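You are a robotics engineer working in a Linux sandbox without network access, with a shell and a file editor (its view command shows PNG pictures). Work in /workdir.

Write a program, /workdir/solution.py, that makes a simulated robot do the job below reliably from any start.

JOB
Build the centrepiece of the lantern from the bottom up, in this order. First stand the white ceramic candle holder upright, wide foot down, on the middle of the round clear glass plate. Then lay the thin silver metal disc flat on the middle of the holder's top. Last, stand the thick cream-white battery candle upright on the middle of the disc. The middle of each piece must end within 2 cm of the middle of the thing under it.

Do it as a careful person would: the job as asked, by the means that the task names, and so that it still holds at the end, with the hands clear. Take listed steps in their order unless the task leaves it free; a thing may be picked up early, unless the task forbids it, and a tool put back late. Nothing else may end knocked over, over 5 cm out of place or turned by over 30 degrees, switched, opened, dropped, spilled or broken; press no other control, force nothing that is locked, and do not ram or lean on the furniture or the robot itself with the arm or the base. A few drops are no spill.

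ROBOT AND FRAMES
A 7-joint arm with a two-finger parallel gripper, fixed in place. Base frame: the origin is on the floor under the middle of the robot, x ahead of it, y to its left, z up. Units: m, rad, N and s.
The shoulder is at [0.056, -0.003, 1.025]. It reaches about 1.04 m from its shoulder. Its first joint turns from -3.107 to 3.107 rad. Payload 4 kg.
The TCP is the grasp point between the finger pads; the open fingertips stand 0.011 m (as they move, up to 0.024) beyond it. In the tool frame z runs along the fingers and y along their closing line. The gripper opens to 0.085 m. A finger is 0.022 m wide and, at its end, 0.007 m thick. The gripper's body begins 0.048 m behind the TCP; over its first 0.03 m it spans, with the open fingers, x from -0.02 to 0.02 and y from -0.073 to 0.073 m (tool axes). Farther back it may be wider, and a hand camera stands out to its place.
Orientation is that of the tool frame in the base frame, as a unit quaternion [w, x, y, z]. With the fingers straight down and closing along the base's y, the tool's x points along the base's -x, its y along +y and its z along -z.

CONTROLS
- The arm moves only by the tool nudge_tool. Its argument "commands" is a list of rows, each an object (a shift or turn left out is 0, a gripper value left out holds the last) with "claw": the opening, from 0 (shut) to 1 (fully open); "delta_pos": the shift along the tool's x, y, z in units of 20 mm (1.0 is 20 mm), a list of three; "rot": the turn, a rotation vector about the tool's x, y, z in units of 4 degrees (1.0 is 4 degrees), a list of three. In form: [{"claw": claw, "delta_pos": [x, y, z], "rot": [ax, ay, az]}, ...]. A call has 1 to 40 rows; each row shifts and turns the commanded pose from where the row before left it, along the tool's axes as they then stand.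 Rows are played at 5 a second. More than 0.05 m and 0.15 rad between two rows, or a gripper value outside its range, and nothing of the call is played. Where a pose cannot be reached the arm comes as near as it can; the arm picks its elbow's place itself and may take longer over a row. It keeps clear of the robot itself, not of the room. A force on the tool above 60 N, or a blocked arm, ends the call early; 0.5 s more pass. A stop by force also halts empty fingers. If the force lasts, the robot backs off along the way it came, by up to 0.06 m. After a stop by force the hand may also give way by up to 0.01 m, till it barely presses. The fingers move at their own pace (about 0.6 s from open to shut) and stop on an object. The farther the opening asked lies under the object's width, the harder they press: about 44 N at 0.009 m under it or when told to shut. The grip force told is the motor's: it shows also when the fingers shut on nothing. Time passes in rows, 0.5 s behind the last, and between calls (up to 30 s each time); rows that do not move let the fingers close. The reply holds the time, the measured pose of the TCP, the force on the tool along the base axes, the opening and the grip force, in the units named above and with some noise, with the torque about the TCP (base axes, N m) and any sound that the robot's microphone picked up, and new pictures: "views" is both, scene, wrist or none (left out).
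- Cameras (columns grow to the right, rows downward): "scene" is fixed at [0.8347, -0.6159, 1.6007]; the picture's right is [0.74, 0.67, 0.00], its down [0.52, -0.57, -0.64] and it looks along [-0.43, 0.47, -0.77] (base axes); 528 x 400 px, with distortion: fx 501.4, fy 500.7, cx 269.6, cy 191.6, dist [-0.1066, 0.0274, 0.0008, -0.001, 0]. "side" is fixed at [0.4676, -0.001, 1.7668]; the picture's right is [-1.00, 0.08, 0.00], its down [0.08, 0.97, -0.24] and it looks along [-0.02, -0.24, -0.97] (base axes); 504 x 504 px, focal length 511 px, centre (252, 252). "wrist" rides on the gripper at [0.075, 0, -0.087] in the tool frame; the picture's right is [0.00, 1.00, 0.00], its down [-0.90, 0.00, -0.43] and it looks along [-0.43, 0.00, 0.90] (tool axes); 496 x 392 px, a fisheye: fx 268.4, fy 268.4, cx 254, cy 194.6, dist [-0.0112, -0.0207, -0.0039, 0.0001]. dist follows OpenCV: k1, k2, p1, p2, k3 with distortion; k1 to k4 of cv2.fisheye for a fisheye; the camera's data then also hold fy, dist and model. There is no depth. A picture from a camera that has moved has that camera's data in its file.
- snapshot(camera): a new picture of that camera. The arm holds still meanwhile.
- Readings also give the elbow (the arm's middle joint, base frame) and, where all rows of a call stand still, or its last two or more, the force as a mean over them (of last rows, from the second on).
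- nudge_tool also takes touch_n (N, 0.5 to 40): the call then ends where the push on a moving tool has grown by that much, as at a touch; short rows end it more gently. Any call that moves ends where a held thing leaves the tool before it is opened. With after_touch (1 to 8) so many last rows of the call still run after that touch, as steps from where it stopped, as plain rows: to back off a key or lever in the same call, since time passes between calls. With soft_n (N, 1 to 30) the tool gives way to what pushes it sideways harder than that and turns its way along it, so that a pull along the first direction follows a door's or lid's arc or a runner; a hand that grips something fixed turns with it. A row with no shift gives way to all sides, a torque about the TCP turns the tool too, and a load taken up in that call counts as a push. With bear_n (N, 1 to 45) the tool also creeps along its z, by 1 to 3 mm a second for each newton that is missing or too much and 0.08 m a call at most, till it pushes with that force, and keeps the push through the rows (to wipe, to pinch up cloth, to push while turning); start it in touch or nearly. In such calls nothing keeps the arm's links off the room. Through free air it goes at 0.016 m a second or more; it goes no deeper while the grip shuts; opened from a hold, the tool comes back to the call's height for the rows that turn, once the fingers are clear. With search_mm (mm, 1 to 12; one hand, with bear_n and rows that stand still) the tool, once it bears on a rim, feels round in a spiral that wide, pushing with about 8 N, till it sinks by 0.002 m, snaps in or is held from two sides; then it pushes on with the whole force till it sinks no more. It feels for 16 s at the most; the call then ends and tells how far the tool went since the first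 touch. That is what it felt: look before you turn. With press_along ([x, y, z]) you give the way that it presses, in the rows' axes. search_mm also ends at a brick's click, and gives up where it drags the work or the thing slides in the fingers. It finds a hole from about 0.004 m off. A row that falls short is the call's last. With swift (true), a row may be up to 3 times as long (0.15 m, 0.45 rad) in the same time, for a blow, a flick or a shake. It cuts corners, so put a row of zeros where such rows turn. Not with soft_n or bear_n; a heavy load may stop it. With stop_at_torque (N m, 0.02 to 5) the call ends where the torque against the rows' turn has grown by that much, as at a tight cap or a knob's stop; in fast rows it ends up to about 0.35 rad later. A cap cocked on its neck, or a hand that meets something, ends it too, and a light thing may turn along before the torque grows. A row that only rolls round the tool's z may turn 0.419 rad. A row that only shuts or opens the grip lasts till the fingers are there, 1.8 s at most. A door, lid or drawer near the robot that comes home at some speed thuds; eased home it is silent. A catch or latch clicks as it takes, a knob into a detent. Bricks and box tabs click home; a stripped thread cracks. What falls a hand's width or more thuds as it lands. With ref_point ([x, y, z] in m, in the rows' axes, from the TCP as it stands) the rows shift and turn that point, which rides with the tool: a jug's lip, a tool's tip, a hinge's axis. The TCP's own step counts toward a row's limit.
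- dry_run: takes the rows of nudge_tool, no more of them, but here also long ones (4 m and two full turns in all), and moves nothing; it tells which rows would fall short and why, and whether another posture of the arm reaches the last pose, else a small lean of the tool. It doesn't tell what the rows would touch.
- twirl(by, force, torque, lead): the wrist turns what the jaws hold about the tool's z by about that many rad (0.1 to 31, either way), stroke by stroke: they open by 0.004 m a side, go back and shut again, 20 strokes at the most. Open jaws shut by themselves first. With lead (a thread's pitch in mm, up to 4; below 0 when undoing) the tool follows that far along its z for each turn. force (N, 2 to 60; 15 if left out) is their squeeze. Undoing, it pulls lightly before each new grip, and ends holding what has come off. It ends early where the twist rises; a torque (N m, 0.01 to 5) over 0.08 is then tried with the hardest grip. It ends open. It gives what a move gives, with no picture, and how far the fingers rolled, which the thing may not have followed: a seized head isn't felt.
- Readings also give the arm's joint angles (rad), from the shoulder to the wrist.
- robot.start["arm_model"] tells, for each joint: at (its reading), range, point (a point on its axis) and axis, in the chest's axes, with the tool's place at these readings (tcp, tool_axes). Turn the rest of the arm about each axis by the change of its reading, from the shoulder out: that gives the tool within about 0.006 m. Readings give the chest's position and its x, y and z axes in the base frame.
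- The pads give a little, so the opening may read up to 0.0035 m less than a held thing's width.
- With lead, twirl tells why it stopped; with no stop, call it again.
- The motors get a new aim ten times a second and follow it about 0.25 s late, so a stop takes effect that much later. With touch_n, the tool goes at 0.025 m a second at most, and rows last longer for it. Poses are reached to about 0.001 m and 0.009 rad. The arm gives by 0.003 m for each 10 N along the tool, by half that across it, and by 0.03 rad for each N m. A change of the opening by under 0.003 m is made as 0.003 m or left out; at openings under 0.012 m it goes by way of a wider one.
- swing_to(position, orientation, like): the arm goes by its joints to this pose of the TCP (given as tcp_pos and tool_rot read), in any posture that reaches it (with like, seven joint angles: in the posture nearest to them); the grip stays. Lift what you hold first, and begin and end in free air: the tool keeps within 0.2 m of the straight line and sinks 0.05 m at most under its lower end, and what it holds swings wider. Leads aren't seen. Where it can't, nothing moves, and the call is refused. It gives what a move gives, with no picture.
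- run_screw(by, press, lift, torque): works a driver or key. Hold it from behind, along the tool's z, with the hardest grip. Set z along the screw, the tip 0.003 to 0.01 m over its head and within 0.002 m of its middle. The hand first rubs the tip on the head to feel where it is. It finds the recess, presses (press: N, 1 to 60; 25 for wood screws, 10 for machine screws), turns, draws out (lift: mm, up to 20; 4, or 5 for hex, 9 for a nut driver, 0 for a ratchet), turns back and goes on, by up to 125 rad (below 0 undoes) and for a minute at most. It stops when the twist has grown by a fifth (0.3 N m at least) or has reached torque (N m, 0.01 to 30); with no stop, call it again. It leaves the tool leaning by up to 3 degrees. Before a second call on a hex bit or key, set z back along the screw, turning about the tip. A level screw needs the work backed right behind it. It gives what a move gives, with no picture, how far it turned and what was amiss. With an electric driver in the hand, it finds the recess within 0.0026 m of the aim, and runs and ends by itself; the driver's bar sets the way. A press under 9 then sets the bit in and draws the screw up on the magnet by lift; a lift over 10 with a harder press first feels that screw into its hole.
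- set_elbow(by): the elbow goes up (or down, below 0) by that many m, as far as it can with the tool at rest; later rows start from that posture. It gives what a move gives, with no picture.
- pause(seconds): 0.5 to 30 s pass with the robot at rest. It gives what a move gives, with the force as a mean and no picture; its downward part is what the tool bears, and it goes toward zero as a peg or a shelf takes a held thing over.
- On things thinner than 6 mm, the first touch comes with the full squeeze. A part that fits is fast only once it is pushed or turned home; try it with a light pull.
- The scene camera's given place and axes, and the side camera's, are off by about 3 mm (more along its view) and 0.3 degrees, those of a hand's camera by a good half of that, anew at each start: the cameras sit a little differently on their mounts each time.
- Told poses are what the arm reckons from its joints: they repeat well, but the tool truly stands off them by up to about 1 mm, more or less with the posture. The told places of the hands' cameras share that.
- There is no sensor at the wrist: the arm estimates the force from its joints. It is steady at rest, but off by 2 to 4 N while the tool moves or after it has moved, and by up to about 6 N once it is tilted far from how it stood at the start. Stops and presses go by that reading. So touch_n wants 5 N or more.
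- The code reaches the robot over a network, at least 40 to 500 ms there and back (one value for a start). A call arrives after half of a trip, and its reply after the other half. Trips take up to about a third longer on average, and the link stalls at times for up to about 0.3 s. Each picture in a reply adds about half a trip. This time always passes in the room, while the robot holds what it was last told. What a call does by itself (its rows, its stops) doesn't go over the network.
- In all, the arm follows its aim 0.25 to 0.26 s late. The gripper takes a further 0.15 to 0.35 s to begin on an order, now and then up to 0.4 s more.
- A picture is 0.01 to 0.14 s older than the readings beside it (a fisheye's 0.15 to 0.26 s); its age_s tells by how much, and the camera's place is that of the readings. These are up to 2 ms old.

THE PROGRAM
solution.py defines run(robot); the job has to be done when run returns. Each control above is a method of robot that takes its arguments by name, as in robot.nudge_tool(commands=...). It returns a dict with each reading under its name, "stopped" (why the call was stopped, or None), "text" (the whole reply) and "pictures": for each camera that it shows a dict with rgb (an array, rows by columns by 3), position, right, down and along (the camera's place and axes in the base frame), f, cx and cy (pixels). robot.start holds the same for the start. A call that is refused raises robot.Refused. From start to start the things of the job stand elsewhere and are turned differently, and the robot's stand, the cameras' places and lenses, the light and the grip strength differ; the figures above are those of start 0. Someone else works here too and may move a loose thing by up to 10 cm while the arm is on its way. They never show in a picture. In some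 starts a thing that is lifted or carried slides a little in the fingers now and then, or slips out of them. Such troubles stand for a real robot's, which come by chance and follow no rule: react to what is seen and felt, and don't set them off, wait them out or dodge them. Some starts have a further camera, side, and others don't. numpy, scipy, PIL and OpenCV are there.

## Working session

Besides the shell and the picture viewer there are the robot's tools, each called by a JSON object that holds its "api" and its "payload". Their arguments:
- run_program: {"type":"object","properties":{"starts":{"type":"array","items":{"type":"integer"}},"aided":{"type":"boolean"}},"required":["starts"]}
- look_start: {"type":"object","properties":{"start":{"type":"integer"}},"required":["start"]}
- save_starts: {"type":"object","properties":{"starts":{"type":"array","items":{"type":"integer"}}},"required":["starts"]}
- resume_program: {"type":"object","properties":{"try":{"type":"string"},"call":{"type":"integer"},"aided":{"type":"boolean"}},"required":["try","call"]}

Start 0 reads:
clock: 0.0
tcp_pos: [0.3203, -0.3303, 1.0115]
tool_rot: [0.0, 0.001, 1.0, 0.0]
force: [0.0, 0.0, 0.0]
ft_torque: [0.0, 0.0, 0.0]
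width: 0.0853
finger_force: 0.1
joint angles: [-0.864, 0.298, 0.058, 1.616, -0.017, 1.227, -2.218]
elbow: [0.1359, -0.0981, 1.427]
chest position: [-0.0, 0.0001, 1.0248]
chest axes: [[1.0, 0.0, 0.0], [0.0, 1.0, 0.0], [0.0, 0.0, 1.0]]
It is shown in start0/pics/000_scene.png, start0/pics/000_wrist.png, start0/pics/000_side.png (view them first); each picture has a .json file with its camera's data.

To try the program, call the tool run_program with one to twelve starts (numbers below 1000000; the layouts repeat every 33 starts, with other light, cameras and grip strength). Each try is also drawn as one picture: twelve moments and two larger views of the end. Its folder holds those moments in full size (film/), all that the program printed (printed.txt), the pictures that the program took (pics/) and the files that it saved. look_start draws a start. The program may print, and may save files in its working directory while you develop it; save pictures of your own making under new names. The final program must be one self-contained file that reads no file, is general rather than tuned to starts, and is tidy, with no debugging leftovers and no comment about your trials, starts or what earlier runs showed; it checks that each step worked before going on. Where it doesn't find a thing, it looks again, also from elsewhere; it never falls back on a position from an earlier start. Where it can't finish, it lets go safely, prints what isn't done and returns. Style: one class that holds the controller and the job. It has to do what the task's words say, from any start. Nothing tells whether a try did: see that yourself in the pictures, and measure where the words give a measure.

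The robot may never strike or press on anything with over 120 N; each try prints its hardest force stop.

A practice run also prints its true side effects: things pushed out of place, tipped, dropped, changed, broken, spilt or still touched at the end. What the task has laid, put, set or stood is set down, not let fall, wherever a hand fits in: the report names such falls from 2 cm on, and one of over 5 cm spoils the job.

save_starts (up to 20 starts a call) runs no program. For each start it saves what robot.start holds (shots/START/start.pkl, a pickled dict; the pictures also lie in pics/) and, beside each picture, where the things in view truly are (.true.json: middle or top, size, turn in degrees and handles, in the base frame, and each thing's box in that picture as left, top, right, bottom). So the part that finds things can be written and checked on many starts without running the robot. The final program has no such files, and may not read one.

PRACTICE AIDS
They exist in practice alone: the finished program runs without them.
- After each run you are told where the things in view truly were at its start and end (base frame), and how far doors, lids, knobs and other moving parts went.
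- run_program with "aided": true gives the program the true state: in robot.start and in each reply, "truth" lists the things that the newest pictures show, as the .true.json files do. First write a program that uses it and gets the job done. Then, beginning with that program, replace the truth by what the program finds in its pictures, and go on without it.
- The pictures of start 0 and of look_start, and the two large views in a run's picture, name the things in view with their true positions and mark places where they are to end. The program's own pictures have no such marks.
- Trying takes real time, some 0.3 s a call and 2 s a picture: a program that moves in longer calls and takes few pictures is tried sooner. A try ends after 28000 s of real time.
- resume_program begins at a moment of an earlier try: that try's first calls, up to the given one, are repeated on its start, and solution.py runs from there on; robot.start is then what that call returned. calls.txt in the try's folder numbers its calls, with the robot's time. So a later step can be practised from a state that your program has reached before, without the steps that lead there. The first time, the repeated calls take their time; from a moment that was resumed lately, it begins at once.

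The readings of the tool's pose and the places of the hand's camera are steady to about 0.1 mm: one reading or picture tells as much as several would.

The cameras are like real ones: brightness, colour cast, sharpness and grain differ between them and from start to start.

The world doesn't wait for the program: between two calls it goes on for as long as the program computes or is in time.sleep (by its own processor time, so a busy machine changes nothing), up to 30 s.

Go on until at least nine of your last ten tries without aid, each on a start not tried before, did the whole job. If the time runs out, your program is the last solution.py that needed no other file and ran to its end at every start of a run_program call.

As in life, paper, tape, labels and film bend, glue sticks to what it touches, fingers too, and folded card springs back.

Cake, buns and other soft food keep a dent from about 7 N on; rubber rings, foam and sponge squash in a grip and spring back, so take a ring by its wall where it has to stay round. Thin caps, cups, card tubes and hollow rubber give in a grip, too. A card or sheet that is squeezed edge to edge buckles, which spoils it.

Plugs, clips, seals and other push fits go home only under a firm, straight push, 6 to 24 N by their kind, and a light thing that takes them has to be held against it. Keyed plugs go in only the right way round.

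```bash
cd /workdir; ls -laR . | head -50; cat start0/pics/*.json; nproc; python3 -c "import cv2, scipy, numpy, sys; print(cv2.__version__, scipy.__version__, numpy.__version__, sys.version)"; pip list 2>/dev/null
```

```text
.:
total 16
drwxr-xr-x  4 agent agent 4096 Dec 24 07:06 .
drwxr-xr-x 22 root  root  4096 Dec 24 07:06 ..
drwxr-xr-x  2 agent agent 4096 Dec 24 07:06 pics
drwxr-xr-x  3 agent agent 4096 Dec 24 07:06 start0

./pics:
total 8
drwxr-xr-x 2 agent agent 4096 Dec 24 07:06 .
drwxr-xr-x 4 agent agent 4096 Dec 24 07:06 ..

./start0:
total 12
drwxr-xr-x 3 agent agent 4096 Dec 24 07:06 .
drwxr-xr-x 4 agent agent 4096 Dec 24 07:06 ..
drwxr-xr-x 2 agent agent 4096 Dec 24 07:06 pics

./start0/pics:
total 1064
drwxr-xr-x 2 agent agent   4096 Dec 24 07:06 .
drwxr-xr-x 3 agent agent   4096 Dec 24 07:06 ..
-rw-r--r-- 1 agent agent    275 Jan  1  1970 000_scene.json
-rw-r--r-- 1 agent agent 374325 Jan  1  1970 000_scene.png
-rw-r--r-- 1 agent agent    197 Jan  1  1970 000_side.json
-rw-r--r-- 1 agent agent 425355 Jan  1  1970 000_side.png
-rw-r--r-- 1 agent agent    275 Jan  1  1970 000_wrist.json
-rw-r--r-- 1 agent agent 264774 Jan  1  1970 000_wrist.png
{"position": [0.8347, -0.6159, 1.6007], "right": [0.7379, 0.6749, 0.0], "down": [0.5168, -0.5651, -0.6431], "along": [-0.434, 0.4746, -0.7658], "f": 501.4, "cx": 269.6, "cy": 191.6, "fy": 500.7, "dist": [-0.1066, 0.0274, 0.0008, -0.001, 0], "model": "radial", "age_s": 0.027}{"position": [0.4676, -0.001, 1.7668], "right": [-0.9965, 0.0842, 0.0], "down": [0.0817, 0.9673, -0.2403], "along": [-0.0202, -0.2395, -0.9707], "f": 510.9, "cx": 252.0, "cy": 252.0, "age_s": 0.02}{"position": [0.245, -0.3296, 1.0984], "right": [0.0025, 1.0, -0.0002], "down": [0.9018, -0.0022, 0.4321], "along": [0.4321, -0.0013, -0.9018], "f": 268.4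, "cx": 254.0, "cy": 194.6, "fy": 268.4, "dist": [-0.0112, -0.0207, -0.0039, 0.0001], "model": "fisheye", "age_s": 0.231}2
4.12.0 1.16.1 2.3.5 3.13.15 (main, Aug  5 2026, 12:25:43) [GCC 15.3.0]
```

View /workdir/start0/pics/000_scene.png

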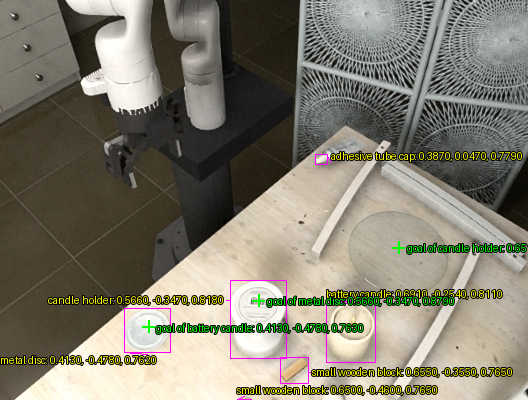

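View /workdir/start0/pics/000_wrist.png

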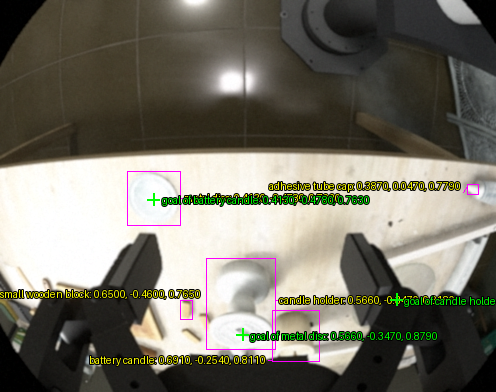

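View /workdir/start0/pics/000_side.png

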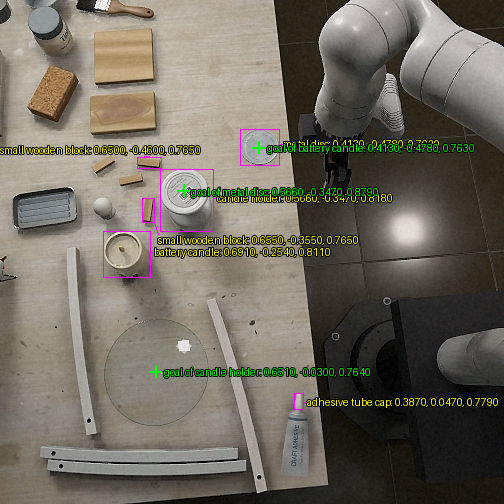

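{"api": "save_starts", "payload": {"starts": [0,1,2,3,4,5,6,7,8,9,10,11,12,13,14,15,16,17,18,19]}}

```text
shots/0: start.pkl, pics/000_scene.true.json, pics/000_wrist.true.json, pics/000_side.true.json
shots/1: start.pkl, pics/000_scene.true.json, pics/000_wrist.true.json, pics/000_side.true.json
shots/2: start.pkl, pics/000_scene.true.json, pics/000_wrist.true.json, pics/000_side.true.json
shots/3: start.pkl, pics/000_scene.true.json, pics/000_wrist.true.json, pics/000_side.true.json
shots/4: start.pkl, pics/000_scene.true.json, pics/000_wrist.true.json, pics/000_side.true.json
shots/5: start.pkl, pics/000_scene.true.json, pics/000_wrist.true.json, pics/000_side.true.json
shots/6: start.pkl, pics/000_scene.true.json, pics/000_wrist.true.json, pics/000_side.true.json
shots/7: start.pkl, pics/000_scene.true.json, pics/000_wrist.true.json, pics/000_side.true.json
shots/8: start.pkl, pics/000_scene.true.json, pics/000_wrist.true.json, pics/000_side.true.json
shots/9: start.pkl, pics/000_scene.true.json, pics/000_wrist.true.json, pics/000_side.true.json
shots/10: start.pkl, pics/000_scene.true.json, pics/000_wrist.true.json, pics/000_side.true.json
shots/11: start.pkl, pics/000_scene.true.json, pics/000_wrist.true.json, pics/000_side.true.json
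shots/12: start.pkl, pics/000_scene.true.json, pics/000_wrist.true.json, pics/000_side.true.json
shots/13: start.pkl, pics/000_scene.true.json, pics/000_wrist.true.json, pics/000_side.true.json
shots/14: start.pkl, pics/000_scene.true.json, pics/000_wrist.true.json, pics/000_side.true.json
shots/15: start.pkl, pics/000_scene.true.json, pics/000_wrist.true.json, pics/000_side.true.json
shots/16: start.pkl, pics/000_scene.true.json, pics/000_wrist.true.json, pics/000_side.true.json
shots/17: start.pkl, pics/000_scene.true.json, pics/000_wrist.true.json, pics/000_side.true.json
shots/18: start.pkl, pics/000_scene.true.json, pics/000_wrist.true.json, pics/000_side.true.json
shots/19: start.pkl, pics/000_scene.true.json, pics/000_wrist.true.json, pics/000_side.true.json
```

```bash
cd /workdir; ls shots/0 shots/0/pics; for c in scene wrist side; do cat shots/0/pics/000_$c.true.json; echo; done; python3 -c "
import pickle
s=pickle.load(open('shots/0/start.pkl','rb'))
for k,v in s.items():
    if k=='pictures':
        for c,p in v.items():
            print(c,{a:(b if a!='rgb' else b.shape) for a,b in p.items()})
    else: print(k,repr(v))
"
```

```text
shots/0:
pics
start.pkl

shots/0/pics:
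000_scene.json
000_scene.png
000_scene.true.json
000_side.json
000_side.png
000_side.true.json
000_wrist.json
000_wrist.png
000_wrist.true.json
{"time_s": 0.0, "things": [{"name": "candle holder", "centre": [0.566, -0.347, 0.818], "size": [0.09, 0.09, 0.116], "yaw": -29.0, "tilt": 0, "foot_top_z": [0.76, 0.876], "box": [230, 280, 286, 358]}, {"name": "round glass plate", "top": [0.651, -0.03, 0.764], "size": [0.13, 0.13], "yaw": 0.0}, {"name": "metal disc", "centre": [0.413, -0.478, 0.762], "size": [0.083, 0.083, 0.003], "yaw": -120.0, "tilt": 0, "foot_top_z": [0.76, 0.763], "box": [124, 308, 170, 352]}, {"name": "battery candle", "centre": [0.691, -0.254, 0.811], "size": [0.073, 0.073, 0.103], "yaw": -77.0, "tilt": 0, "foot_top_z": [0.76, 0.863], "box": [326, 303, 375, 362]}, {"name": "metal disc", "top": [0.413, -0.478, 0.763], "size": [0.05, 0.05], "yaw": -120.0}, {"name": "small wooden block", "centre": [0.655, -0.355, 0.765], "size": [0.048, 0.016, 0.01], "yaw": 80.0, "tilt": 0, "foot_top_z": [0.76, 0.769], "box": [280, 357, 308, 383]}, {"name": "small wooden block", "centre": [0.65, -0.46, 0.765], "size": [0.048, 0.016, 0.01], "yaw": -12.0, "tilt": 0, "foot_top_z": [0.76, 0.769], "box": [237, 399, 251, 408]}, {"name": "adhesive tube cap", "centre": [0.387, 0.047, 0.779], "size": [0.017, 0.017, 0.027], "yaw": -9.0, "tilt": 82, "foot_top_z": [0.769, 0.789], "box": [315, 154, 327, 164]}]}
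{"time_s": 0.0, "things": [{"name": "candle holder", "centre": [0.566, -0.347, 0.818], "size": [0.09, 0.09, 0.116], "yaw": -29.0, "tilt": 0, "foot_top_z": [0.76, 0.876], "box": [206, 258, 275, 349]}, {"name": "round glass plate", "top": [0.651, -0.03, 0.764], "size": [0.13, 0.13], "yaw": 0.0}, {"name": "metal disc", "centre": [0.413, -0.478, 0.762], "size": [0.083, 0.083, 0.003], "yaw": -120.0, "tilt": 0, "foot_top_z": [0.76, 0.763], "box": [127, 171, 180, 225]}, {"name": "battery candle", "centre": [0.691, -0.254, 0.811], "size": [0.073, 0.073, 0.103], "yaw": -77.0, "tilt": 0, "foot_top_z": [0.76, 0.863], "box": [272, 310, 319, 361]}, {"name": "metal disc", "top": [0.413, -0.478, 0.763], "size": [0.05, 0.05], "yaw": -120.0}, {"name": "small wooden block", "centre": [0.655, -0.355, 0.765], "size": [0.048, 0.016, 0.01], "yaw": 80.0, "tilt": 0, "foot_top_z": [0.76, 0.769]}, {"name": "small wooden block", "centre": [0.65, -0.46, 0.765], "size": [0.048, 0.016, 0.01], "yaw": -12.0, "tilt": 0, "foot_top_z": [0.76, 0.769], "box": [180, 300, 192, 319]}, {"name": "adhesive tube cap", "centre": [0.387, 0.047, 0.779], "size": [0.017, 0.017, 0.027], "yaw": -9.0, "tilt": 82, "foot_top_z": [0.769, 0.789], "box": [467, 184, 478, 194]}]}
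{"time_s": 0.0, "things": [{"name": "candle holder", "centre": [0.566, -0.347, 0.818], "size": [0.09, 0.09, 0.116], "yaw": -29.0, "tilt": 0, "foot_top_z": [0.76, 0.876], "box": [160, 169, 213, 231]}, {"name": "round glass plate", "top": [0.651, -0.03, 0.764], "size": [0.13, 0.13], "yaw": 0.0}, {"name": "metal disc", "centre": [0.413, -0.478, 0.762], "size": [0.083, 0.083, 0.003], "yaw": -120.0, "tilt": 0, "foot_top_z": [0.76, 0.763], "box": [240, 129, 279, 165]}, {"name": "battery candle", "centre": [0.691, -0.254, 0.811], "size": [0.073, 0.073, 0.103], "yaw": -77.0, "tilt": 0, "foot_top_z": [0.76, 0.863], "box": [103, 231, 150, 277]}, {"name": "metal disc", "top": [0.413, -0.478, 0.763], "size": [0.05, 0.05], "yaw": -120.0}, {"name": "small wooden block", "centre": [0.655, -0.355, 0.765], "size": [0.048, 0.016, 0.01], "yaw": 80.0, "tilt": 0, "foot_top_z": [0.76, 0.769], "box": [142, 198, 154, 222]}, {"name": "small wooden block", "centre": [0.65, -0.46, 0.765], "size": [0.048, 0.016, 0.01], "yaw": -12.0, "tilt": 0, "foot_top_z": [0.76, 0.769], "box": [137, 157, 161, 168]}, {"name": "adhesive tube cap", "centre": [0.387, 0.047, 0.779], "size": [0.017, 0.017, 0.027], "yaw": -9.0, "tilt": 82, "foot_top_z": [0.769, 0.789], "box": [294, 393, 303, 409]}]}
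stopped None
text 'clock: 0.0\ntcp_pos: [0.3203, -0.3303, 1.0115]\ntool_rot: [0.0, 0.001, 1.0, 0.0]\nforce: [0.0, 0.0, 0.0]\nft_torque: [0.0, 0.0, 0.0]\nwidth: 0.0853\nfinger_force: 0.1\njoint angles: [-0.864, 0.298, 0.058, 1.616, -0.017, 1.227, -2.218]\nelbow: [0.1359, -0.0981, 1.427]\nchest position: [-0.0, 0.0001, 1.0248]\nchest axes: [[1.0, 0.0, 0.0], [0.0, 1.0, 0.0], [0.0, 0.0, 1.0]]'
clock 0.0
tcp_pos [0.3203, -0.3303, 1.0115]
tool_rot [0.0, 0.001, 1.0, 0.0]
force [0.0, 0.0, 0.0]
ft_torque [0.0, 0.0, 0.0]
width 0.0853
finger_force 0.1
joint angles [-0.864, 0.298, 0.058, 1.616, -0.017, 1.227, -2.218]
elbow [0.1359, -0.0981, 1.427]
chest position [-0.0, 0.0001, 1.0248]
chest axes [[1.0, 0.0, 0.0], [0.0, 1.0, 0.0], [0.0, 0.0, 1.0]]
scene {'position': array([ 0.8347, -0.6159,  1.6007]), 'right': array([0.7379, 0.6749, 0.    ]), 'down': array([ 0.5168, -0.5651, -0.6431]), 'along': array([-0.434 ,  0.4746, -0.7658]), 'f': 501.4, 'cx': 269.6, 'cy': 191.6, 'fy': 500.7, 'dist': array([-0.1066,  0.0274,  0.0008, -0.001 ,  0.    ]), 'model': 'radial', 'age_s': 0.027, 'rgb': (400, 528, 3)}
wrist {'position': array([ 0.245 , -0.3296,  1.0984]), 'right': array([ 2.5e-03,  1.0e+00, -2.0e-04]), 'down': array([ 0.9018, -0.0022,  0.4321]), 'along': array([ 0.4321, -0.0013, -0.9018]), 'f': 268.4, 'cx': 254.0, 'cy': 194.6, 'fy': 268.4, 'dist': array([-0.0112, -0.0207, -0.0039,  0.0001]), 'model': 'fisheye', 'age_s': 0.231, 'rgb': (392, 496, 3)}
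side {'position': array([ 4.6760e-01, -1.0000e-03,  1.7668e+00]), 'right': array([-0.9965,  0.0842,  0.    ]), 'down': array([ 0.0817,  0.9673, -0.2403]), 'along': array([-0.0202, -0.2395, -0.9707]), 'f': 510.9, 'cx': 252.0, 'cy': 252.0, 'age_s': 0.02, 'rgb': (504, 504, 3)}
arm_model {'at': [-0.86394, 0.29828, 0.05725, 1.61617, -0.01798, 1.22679, -2.21779], 'range': [[-3.05433, 3.05433], [-2.19911, 2.19911], [-3.05433, 3.05433], [0.03491, 2.53073], [-3.05433, 3.05433], [-2.04204, 2.04204], [-3.05433, 3.05433]], 'point': [[0.06, 0.0, -0.1284], [0.0559, -0.0035, 0.0], [0.0912, -0.0546, 0.2011], [0.1364, -0.0978, 0.4021], [0.2597, -0.2506, 0.3319], [0.3199, -0.3302, 0.2962], [0.3201, -0.3302, 0.1288]], 'axis': [[0.0, 0.0, 1.0], [0.7604, 0.6494, 0.0], [-0.1908, 0.2234, -0.9559], [0.7947, 0.6068, -0.0168], [-0.567, 0.7519, 0.3364], [0.7985, 0.6021, 0.0001], [-0.0006, 0.0007, 1.0]], 'slides': [False, False, False, False, False, False, False], 'tcp': [0.3202, -0.3303, -0.0133], 'tool_axes': [[-1.0, 0.001, -0.0006], [0.001, 1.0, -0.0007], [0.0006, -0.0007, -1.0]]}
```

{"api": "save_starts", "payload": {"starts": [20,21,22,23,24,25,26,27,28,29,30,31,32]}}

```text
shots/20: start.pkl, pics/000_scene.true.json, pics/000_wrist.true.json, pics/000_side.true.json
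shots/21: start.pkl, pics/000_scene.true.json, pics/000_wrist.true.json, pics/000_side.true.json
shots/22: start.pkl, pics/000_scene.true.json, pics/000_wrist.true.json, pics/000_side.true.json
shots/23: start.pkl, pics/000_scene.true.json, pics/000_wrist.true.json, pics/000_side.true.json
shots/24: start.pkl, pics/000_scene.true.json, pics/000_wrist.true.json, pics/000_side.true.json
shots/25: start.pkl, pics/000_scene.true.json, pics/000_wrist.true.json, pics/000_side.true.json
shots/26: start.pkl, pics/000_scene.true.json, pics/000_wrist.true.json, pics/000_side.true.json
shots/27: start.pkl, pics/000_scene.true.json, pics/000_wrist.true.json, pics/000_side.true.json
shots/28: start.pkl, pics/000_scene.true.json, pics/000_wrist.true.json, pics/000_side.true.json
shots/29: start.pkl, pics/000_scene.true.json, pics/000_wrist.true.json, pics/000_side.true.json
shots/30: start.pkl, pics/000_scene.true.json, pics/000_wrist.true.json, pics/000_side.true.json
shots/31: start.pkl, pics/000_scene.true.json, pics/000_wrist.true.json, pics/000_side.true.json
shots/32: start.pkl, pics/000_scene.true.json, pics/000_wrist.true.json, pics/000_side.true.json
```

```bash
cd /workdir; cat > lst.py <<'E'
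import pickle,json,glob,sys,numpy as np
for i in sorted(int(p.split('/')[1]) for p in glob.glob('shots/*')):
    s=pickle.load(open(f'shots/{i}/start.pkl','rb'))
    th={}
    for f in glob.glob(f'shots/{i}/pics/*.true.json'):
        for t in json.load(open(f))['things']:
            k=t['name']+('_top' if 'top' in t else '')
            th[k]=t
    def g(k):
        t=th.get(k)
        if not t: return None
        return (t.get('centre') or t.get('top'), t['size'], t.get('tilt'))
    print(i,list(s['pictures']),s['tcp_pos'],np.round(s['pictures']['scene']['position'],2),s['pictures']['scene']['rgb'].shape)
    print('    ',g('candle holder'),g('metal disc'),'\n    ',g('battery candle'),g('round glass plate_top'))
E
python3 lst.py
```

```text
0 ['scene', 'wrist', 'side'] [0.3203, -0.3303, 1.0115] [ 0.83 -0.62  1.6 ] (400, 528, 3)
     ([0.566, -0.347, 0.818], [0.09, 0.09, 0.116], 0) ([0.413, -0.478, 0.762], [0.083, 0.083, 0.003], 0) 
     ([0.691, -0.254, 0.811], [0.073, 0.073, 0.103], 0) ([0.651, -0.03, 0.764], [0.13, 0.13], None)
1 ['scene', 'wrist', 'side'] [-0.05, -0.3729, 1.0612] [0.71 0.25 1.79] (400, 528, 3)
     ([0.327, -0.584, 0.818], [0.09, 0.09, 0.116], 0) ([0.128, -0.441, 0.762], [0.083, 0.083, 0.003], 0) 
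     ([0.382, -0.679, 0.811], [0.073, 0.073, 0.103], 0) ([0.475, -0.446, 0.764], [0.13, 0.13], None)
2 ['scene', 'wrist', 'side'] [0.3162, -0.3218, 1.0686] [-0.82 -0.18  1.52] (400, 528, 3)
     ([0.108, -0.481, 0.818], [0.09, 0.09, 0.116], 0) ([0.004, -0.605, 0.762], [0.083, 0.083, 0.003], 0) 
     ([0.328, -0.634, 0.811], [0.073, 0.073, 0.103], 0) ([0.475, -0.446, 0.764], [0.13, 0.13], None)
3 ['scene', 'wrist', 'side'] [0.0774, -0.4341, 1.0298] [0.73 0.23 1.57] (400, 528, 3)
     ([0.426, -0.302, 0.818], [0.09, 0.09, 0.116], 0) ([0.338, -0.486, 0.762], [0.083, 0.083, 0.003], 0) 
     ([0.575, -0.311, 0.811], [0.073, 0.073, 0.103], 0) ([0.601, -0.08, 0.764], [0.13, 0.13], None)
4 ['scene', 'wrist', 'side'] [0.2274, -0.4, 1.0803] [-0.09 -0.96  1.54] (400, 528, 3)
     ([0.034, -0.481, 0.818], [0.09, 0.09, 0.116], 0) ([-0.002, -0.617, 0.762], [0.083, 0.083, 0.003], 0) 
     ([0.211, -0.644, 0.811], [0.073, 0.073, 0.103], 0) ([0.369, -0.482, 0.764], [0.13, 0.13], None)
5 ['scene', 'wrist', 'side'] [-0.0736, -0.4539, 1.0356] [ 0.77 -0.49  1.55] (400, 528, 3)
     ([0.159, -0.463, 0.818], [0.09, 0.09, 0.116], 0) ([0.083, -0.687, 0.762], [0.083, 0.083, 0.003], 0) 
     ([0.299, -0.753, 0.811], [0.073, 0.073, 0.103], 0) ([0.439, -0.552, 0.764], [0.13, 0.13], None)
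6 ['scene', 'wrist', 'side'] [0.1641, -0.429, 1.0436] [ 0.73 -0.48  1.58] (400, 528, 3)
     ([0.183, -0.36, 0.818], [0.09, 0.09, 0.116], 0) ([-0.003, -0.556, 0.762], [0.083, 0.083, 0.003], 0) 
     ([0.309, -0.677, 0.811], [0.073, 0.073, 0.103], 0) ([0.439, -0.482, 0.764], [0.13, 0.13], None)
7 ['scene', 'wrist', 'side'] [0.0906, -0.3653, 1.0887] [0.35 0.31 1.65] (400, 528, 3)
     ([0.387, -0.429, 0.818], [0.09, 0.09, 0.116], 0) ([0.538, -0.429, 0.762], [0.083, 0.083, 0.003], 0) 
     ([0.69, -0.258, 0.811], [0.073, 0.073, 0.103], 0) ([0.651, -0.03, 0.764], [0.13, 0.13], None)
8 ['scene', 'wrist', 'side'] [-0.0545, -0.4567, 1.0331] [-0.05 -1.13  1.5 ] (400, 528, 3)
     ([0.228, -0.513, 0.818], [0.09, 0.09, 0.116], 0) ([0.046, -0.754, 0.762], [0.083, 0.083, 0.003], 0) 
     ([0.417, -0.714, 0.811], [0.073, 0.073, 0.103], 0) ([0.51, -0.482, 0.764], [0.13, 0.13], None)
9 ['scene', 'wrist', 'side'] [0.0923, -0.3646, 1.0992] [1.11 0.02 1.36] (400, 528, 3)
     ([0.427, -0.471, 0.818], [0.09, 0.09, 0.116], 0) ([0.351, -0.24, 0.762], [0.083, 0.083, 0.003], 0) 
     ([0.643, -0.265, 0.811], [0.073, 0.073, 0.103], 0) ([0.601, -0.03, 0.764], [0.13, 0.13], None)
10 ['scene', 'wrist', 'side'] [0.0728, -0.4538, 1.0094] [ 0.83 -0.23  1.42] (400, 528, 3)
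     ([0.026, -0.68, 0.818], [0.09, 0.09, 0.116], 0) ([0.139, -0.485, 0.762], [0.083, 0.083, 0.003], 0) 
     ([0.266, -0.633, 0.811], [0.073, 0.073, 0.103], 0) ([0.439, -0.482, 0.764], [0.13, 0.13], None)
11 ['scene', 'wrist', 'side'] [0.5264, -0.1346, 1.0323] [ 1.06 -0.64  1.4 ] (400, 528, 3)
     ([0.456, -0.235, 0.818], [0.09, 0.09, 0.116], 0) ([0.405, -0.493, 0.762], [0.083, 0.083, 0.003], 0) 
     ([0.691, -0.254, 0.811], [0.073, 0.073, 0.103], 0) ([0.651, -0.03, 0.764], [0.13, 0.13], None)
12 ['scene', 'wrist', 'side'] [0.4475, -0.0279, 1.0483] [ 1.21 -0.18  1.36] (400, 528, 3)
     ([0.424, -0.292, 0.818], [0.09, 0.09, 0.116], 0) ([0.458, -0.487, 0.762], [0.083, 0.083, 0.003], 0) 
     ([0.631, -0.254, 0.811], [0.073, 0.073, 0.103], 0) ([0.651, -0.03, 0.764], [0.13, 0.13], None)
13 ['scene', 'wrist', 'side'] [0.1575, -0.4131, 1.0418] [ 0.8  -0.55  1.56] (400, 528, 3)
     ([0.328, -0.612, 0.818], [0.09, 0.09, 0.116], 0) ([0.205, -0.486, 0.762], [0.083, 0.083, 0.003], 0) 
     ([0.417, -0.714, 0.811], [0.073, 0.073, 0.103], 0) ([0.51, -0.482, 0.764], [0.13, 0.13], None)
14 ['scene', 'wrist', 'side'] [0.4595, 0.0275, 1.0476] [ 0.41 -0.86  1.43] (400, 528, 3)
     ([0.501, -0.442, 0.818], [0.09, 0.09, 0.116], 0) ([0.332, -0.363, 0.762], [0.083, 0.083, 0.003], 0) 
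     ([0.7, -0.31, 0.811], [0.073, 0.073, 0.103], 0) ([0.601, -0.08, 0.764], [0.13, 0.13], None)
15 ['scene', 'wrist', 'side'] [0.3477, -0.335, 1.07] [-0.34 -0.86  1.44] (400, 528, 3)
     ([0.372, -0.58, 0.818], [0.09, 0.09, 0.116], 0) ([0.066, -0.684, 0.762], [0.083, 0.083, 0.003], 0) 
     ([0.417, -0.714, 0.811], [0.073, 0.073, 0.103], 0) ([0.51, -0.482, 0.764], [0.13, 0.13], None)
16 ['scene', 'wrist', 'side'] [0.186, -0.3964, 1.0274] [ 0.72 -0.23  1.58] (400, 528, 3)
     ([0.313, -0.585, 0.818], [0.09, 0.09, 0.116], 0) ([0.149, -0.6, 0.762], [0.083, 0.083, 0.003], 0) 
     ([0.417, -0.714, 0.811], [0.073, 0.073, 0.103], 0) ([0.51, -0.482, 0.764], [0.13, 0.13], None)
17 ['scene', 'wrist', 'side'] [-0.0815, -0.3674, 1.0719] [ 0.92 -0.4   1.41] (400, 528, 3)
     ([0.169, -0.663, 0.818], [0.09, 0.09, 0.116], 0) ([0.141, -0.504, 0.762], [0.083, 0.083, 0.003], 0) 
     ([0.327, -0.689, 0.811], [0.073, 0.073, 0.103], 0) ([0.475, -0.517, 0.764], [0.13, 0.13], None)
18 ['scene', 'wrist', 'side'] [0.2076, -0.3991, 1.0422] [ 0.7  -0.12  1.46] (400, 528, 3)
     ([0.298, -0.61, 0.818], [0.09, 0.09, 0.116], 0) ([0.078, -0.636, 0.762], [0.083, 0.083, 0.003], 0) 
     ([0.347, -0.714, 0.811], [0.073, 0.073, 0.103], 0) ([0.439, -0.482, 0.764], [0.13, 0.13], None)
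19 ['scene', 'wrist', 'side'] [-0.1417, -0.3484, 1.0275] [ 0.85 -0.31  1.5 ] (400, 528, 3)
     ([0.075, -0.676, 0.818], [0.09, 0.09, 0.116], 0) ([0.191, -0.469, 0.762], [0.083, 0.083, 0.003], 0) 
     ([0.287, -0.583, 0.811], [0.073, 0.073, 0.103], 0) ([0.475, -0.446, 0.764], [0.13, 0.13], None)
20 ['scene', 'wrist', 'side'] [0.4549, -0.068, 1.0474] [ 0.23 -0.92  1.33] (400, 528, 3)
     ([0.454, -0.322, 0.818], [0.09, 0.09, 0.116], 0) ([0.47, -0.502, 0.762], [0.083, 0.083, 0.003], 0) 
     ([0.7, -0.31, 0.811], [0.073, 0.073, 0.103], 0) ([0.601, -0.08, 0.764], [0.13, 0.13], None)
21 ['scene', 'wrist', 'side'] [0.5435, -0.0055, 1.0141] [ 0.78 -0.85  1.53] (400, 528, 3)
     ([0.659, -0.299, 0.818], [0.09, 0.09, 0.116], 0) ([0.431, -0.561, 0.762], [0.083, 0.083, 0.003], 0) 
     ([0.8, -0.31, 0.811], [0.073, 0.073, 0.103], 0) ([0.701, -0.08, 0.764], [0.13, 0.13], None)
22 ['scene', 'wrist', 'side'] [0.121, -0.4435, 1.0717] [ 0.74 -0.99  1.41] (400, 528, 3)
     ([0.01, -0.68, 0.818], [0.09, 0.09, 0.116], 0) ([0.144, -0.505, 0.762], [0.083, 0.083, 0.003], 0) 
     ([0.287, -0.659, 0.811], [0.073, 0.073, 0.103], 0) ([0.475, -0.517, 0.764], [0.13, 0.13], None)
23 ['scene', 'wrist', 'side'] [0.1417, -0.4378, 1.0137] [ 1.04 -0.95  1.71] (400, 528, 3)
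     ([0.168, -0.477, 0.818], [0.09, 0.09, 0.116], 0) ([0.131, -0.653, 0.762], [0.083, 0.083, 0.003], 0) 
     ([0.417, -0.714, 0.811], [0.073, 0.073, 0.103], 0) ([0.51, -0.482, 0.764], [0.13, 0.13], None)
24 ['scene', 'wrist', 'side'] [-0.0441, -0.3734, 1.0837] [ 0.92 -0.75  1.36] (400, 528, 3)
     ([0.058, -0.721, 0.818], [0.09, 0.09, 0.116], 0) ([0.166, -0.51, 0.762], [0.083, 0.083, 0.003], 0) 
     ([0.335, -0.691, 0.811], [0.073, 0.073, 0.103], 0) ([0.475, -0.517, 0.764], [0.13, 0.13], None)
25 ['scene', 'wrist', 'side'] [0.4281, -0.1672, 1.0884] [ 0.18 -0.84  1.44] (400, 528, 3)
     ([0.458, -0.38, 0.818], [0.09, 0.09, 0.116], 0) ([0.403, -0.509, 0.762], [0.083, 0.083, 0.003], 0) 
     ([0.75, -0.21, 0.811], [0.073, 0.073, 0.103], 0) ([0.651, 0.02, 0.764], [0.13, 0.13], None)
26 ['scene', 'wrist', 'side'] [0.2334, -0.3963, 1.0676] [-0.28 -0.52  1.62] (400, 528, 3)
     ([0.139, -0.625, 0.818], [0.09, 0.09, 0.116], 0) ([0.028, -0.688, 0.762], [0.083, 0.083, 0.003], 0) 
     ([0.281, -0.665, 0.811], [0.073, 0.073, 0.103], 0) ([0.439, -0.482, 0.764], [0.13, 0.13], None)
27 ['scene', 'wrist', 'side'] [0.1198, -0.4267, 1.1103] [-0.29 -0.9   1.45] (400, 528, 3)
     ([0.187, -0.537, 0.818], [0.09, 0.09, 0.116], 0) ([0.043, -0.612, 0.762], [0.083, 0.083, 0.003], 0) 
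     ([0.379, -0.674, 0.811], [0.073, 0.073, 0.103], 0) ([0.51, -0.482, 0.764], [0.13, 0.13], None)
28 ['scene', 'wrist', 'side'] [0.0242, -0.4591, 1.0156] [ 0.38 -1.12  1.45] (400, 528, 3)
     ([0.171, -0.614, 0.818], [0.09, 0.09, 0.116], 0) ([0.19, -0.46, 0.762], [0.083, 0.083, 0.003], 0) 
     ([0.374, -0.672, 0.811], [0.073, 0.073, 0.103], 0) ([0.51, -0.482, 0.764], [0.13, 0.13], None)
29 ['scene', 'wrist', 'side'] [0.3517, -0.2957, 1.0844] [-0.27 -0.33  1.62] (400, 528, 3)
     ([0.185, -0.563, 0.818], [0.09, 0.09, 0.116], 0) ([-0.002, -0.697, 0.762], [0.083, 0.083, 0.003], 0) 
     ([0.347, -0.643, 0.811], [0.073, 0.073, 0.103], 0) ([0.439, -0.411, 0.764], [0.13, 0.13], None)
30 ['scene', 'wrist', 'side'] [-0.132, -0.3523, 1.1006] [ 0.5  -0.86  1.62] (400, 528, 3)
     ([0.286, -0.597, 0.818], [0.09, 0.09, 0.116], 0) ([0.074, -0.667, 0.762], [0.083, 0.083, 0.003], 0) 
     ([0.347, -0.714, 0.811], [0.073, 0.073, 0.103], 0) ([0.439, -0.482, 0.764], [0.13, 0.13], None)
31 ['scene', 'wrist', 'side'] [-0.0773, -0.368, 1.0782] [ 0.01 -1.03  1.51] (400, 528, 3)
     ([0.183, -0.504, 0.818], [0.09, 0.09, 0.116], 0) ([0.074, -0.597, 0.762], [0.083, 0.083, 0.003], 0) 
     ([0.296, -0.66, 0.811], [0.073, 0.073, 0.103], 0) ([0.439, -0.482, 0.764], [0.13, 0.13], None)
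32 ['scene', 'wrist', 'side'] [0.2368, -0.3942, 1.0737] [-0.45 -0.64  1.44] (400, 528, 3)
     ([0.054, -0.536, 0.818], [0.09, 0.09, 0.116], 0) ([0.01, -0.655, 0.762], [0.083, 0.083, 0.003], 0) 
     ([0.382, -0.679, 0.811], [0.073, 0.073, 0.103], 0) ([0.475, -0.446, 0.764], [0.13, 0.13], None)
```

```bash
cd /workdir; mkdir -p v; cat > mont.py <<'E'
import pickle,sys,cv2,numpy as np
cam=sys.argv[1]; ids=[int(a) for a in sys.argv[3:]]
ims=[]
for i in ids:
    s=pickle.load(open(f'shots/{i}/start.pkl','rb'))
    im=s['pictures'][cam]['rgb'][:,:,::-1].copy()
    cv2.putText(im,str(i),(5,20),0,0.7,(0,0,255),2)
    ims.append(im)
n=3
while len(ims)%n: ims.append(ims[0]*0)
cv2.imwrite(sys.argv[2],np.vstack([np.hstack(ims[k:k+n]) for k in range(0,len(ims),n)]))
E
python3 mont.py scene v/a.png 0 1 2 3 4 5 6 7 8; python3 mont.py side v/b.png 0 1 2 3 4 5
```

```text
(no output)
```

View /workdir/v/a.png

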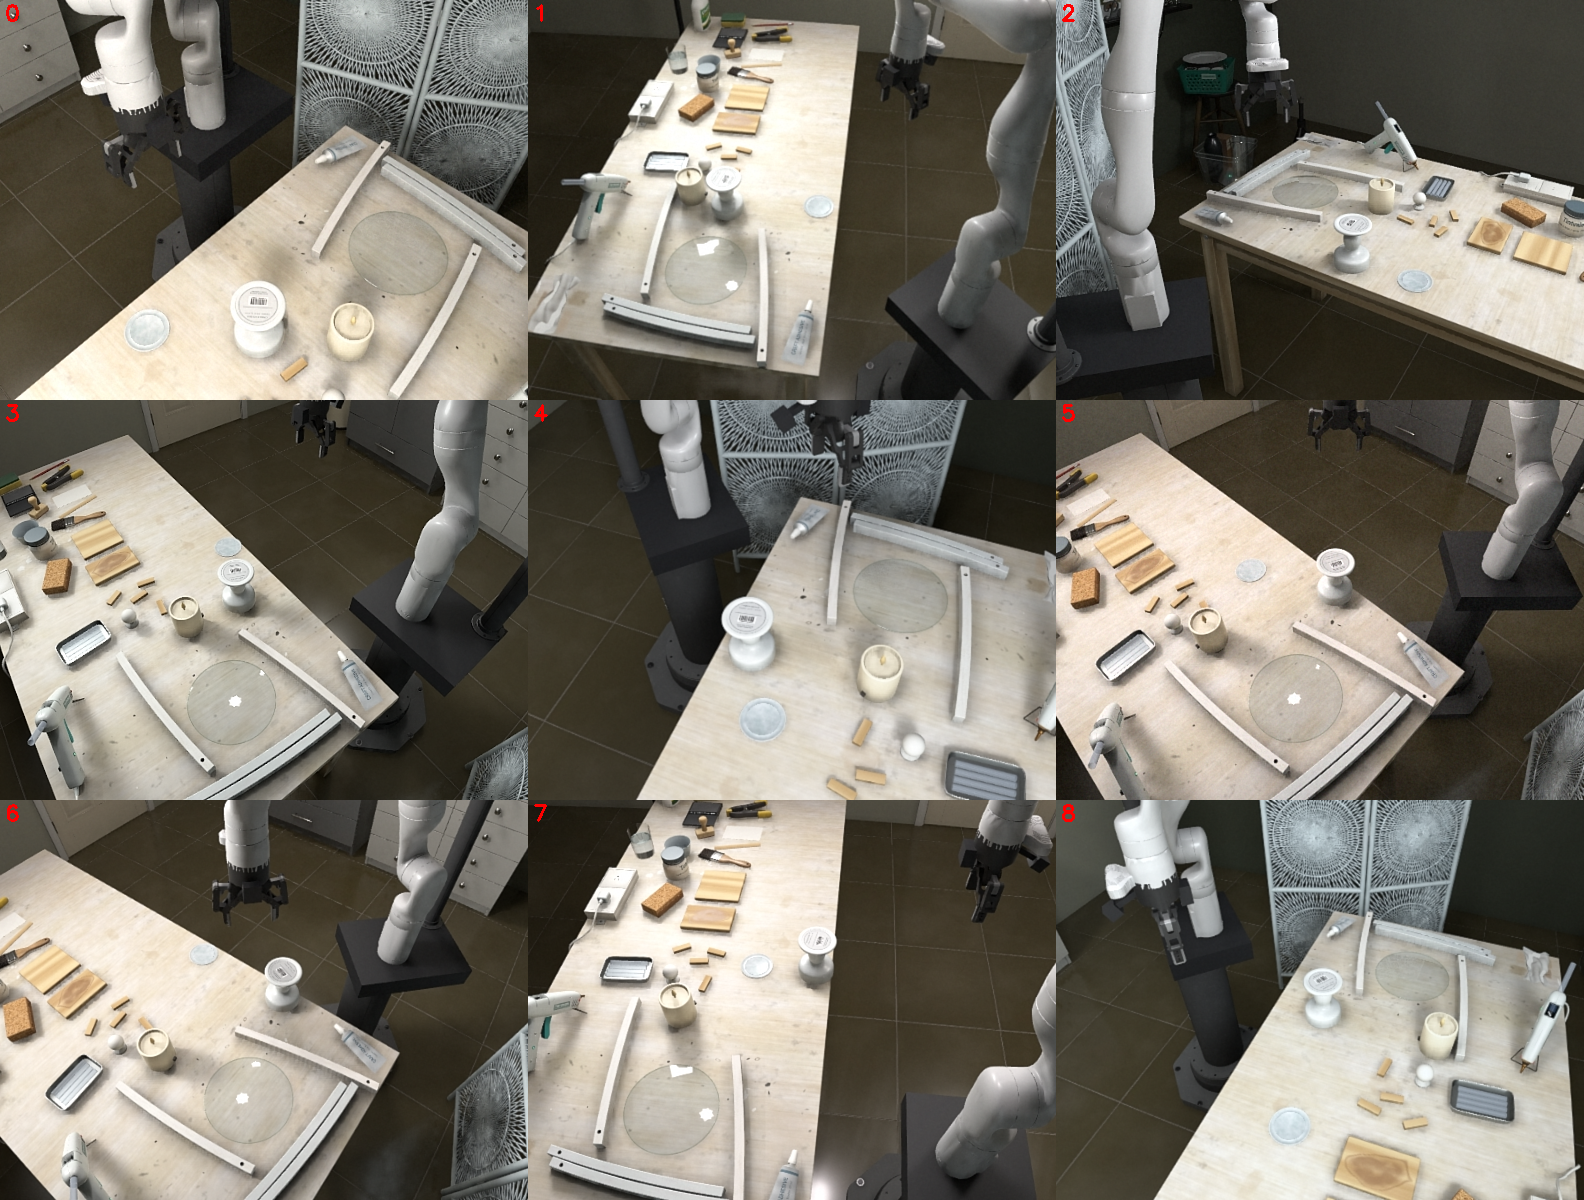

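View /workdir/v/b.png

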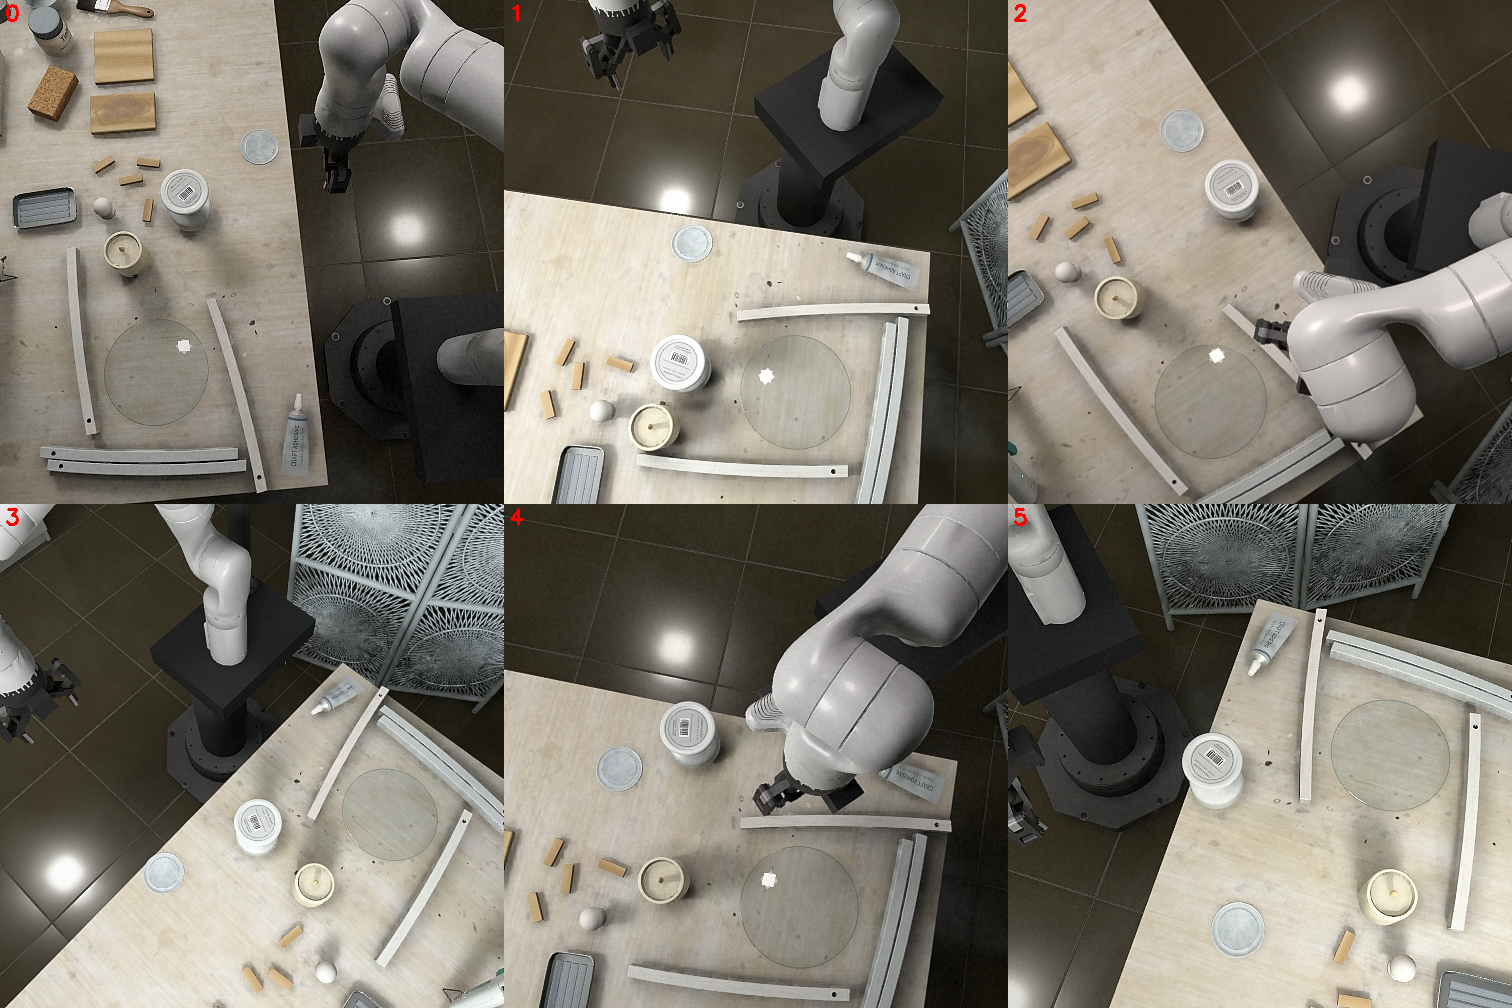

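```bash
cd /workdir; cat > crop.py <<'E'
import pickle,sys,cv2,json,numpy as np
name=sys.argv[1]; cam=sys.argv[2]; ids=[int(a) for a in sys.argv[4:]]
ims=[]
for i in ids:
    s=pickle.load(open(f'shots/{i}/start.pkl','rb'))
    im=s['pictures'][cam]['rgb'][:,:,::-1].copy()
    t=[t for t in json.load(open(f'shots/{i}/pics/000_{cam}.true.json'))['things'] if t['name']==name and 'box' in t]
    if not t: continue
    l,tp,r,b=t[0]['box']; cx=(l+r)/2; cy=(tp+b)/2; h=max(r-l,b-tp)*0.65
    sc=150/h
    M=np.array([[sc,0,150-sc*cx],[0,sc,150-sc*cy]])
    o=cv2.warpAffine(im,M,(300,300),flags=cv2.INTER_CUBIC)
    cv2.putText(o,str(i),(5,20),0,0.7,(0,0,255),2)
    ims.append(o)
n=5
while len(ims)%n: ims.append(ims[0]*0)
cv2.imwrite(sys.argv[3],np.vstack([np.hstack(ims[k:k+n]) for k in range(0,len(ims),n)]))
E
python3 crop.py "candle holder" wrist v/a.png $(seq 0 16); python3 crop.py "metal disc" wrist v/b.png $(seq 0 10);python3 crop.py "candle holder" scene v/c.png 2 9 11 12 20 24 22 17 15 14
```

```text
(no output)
```

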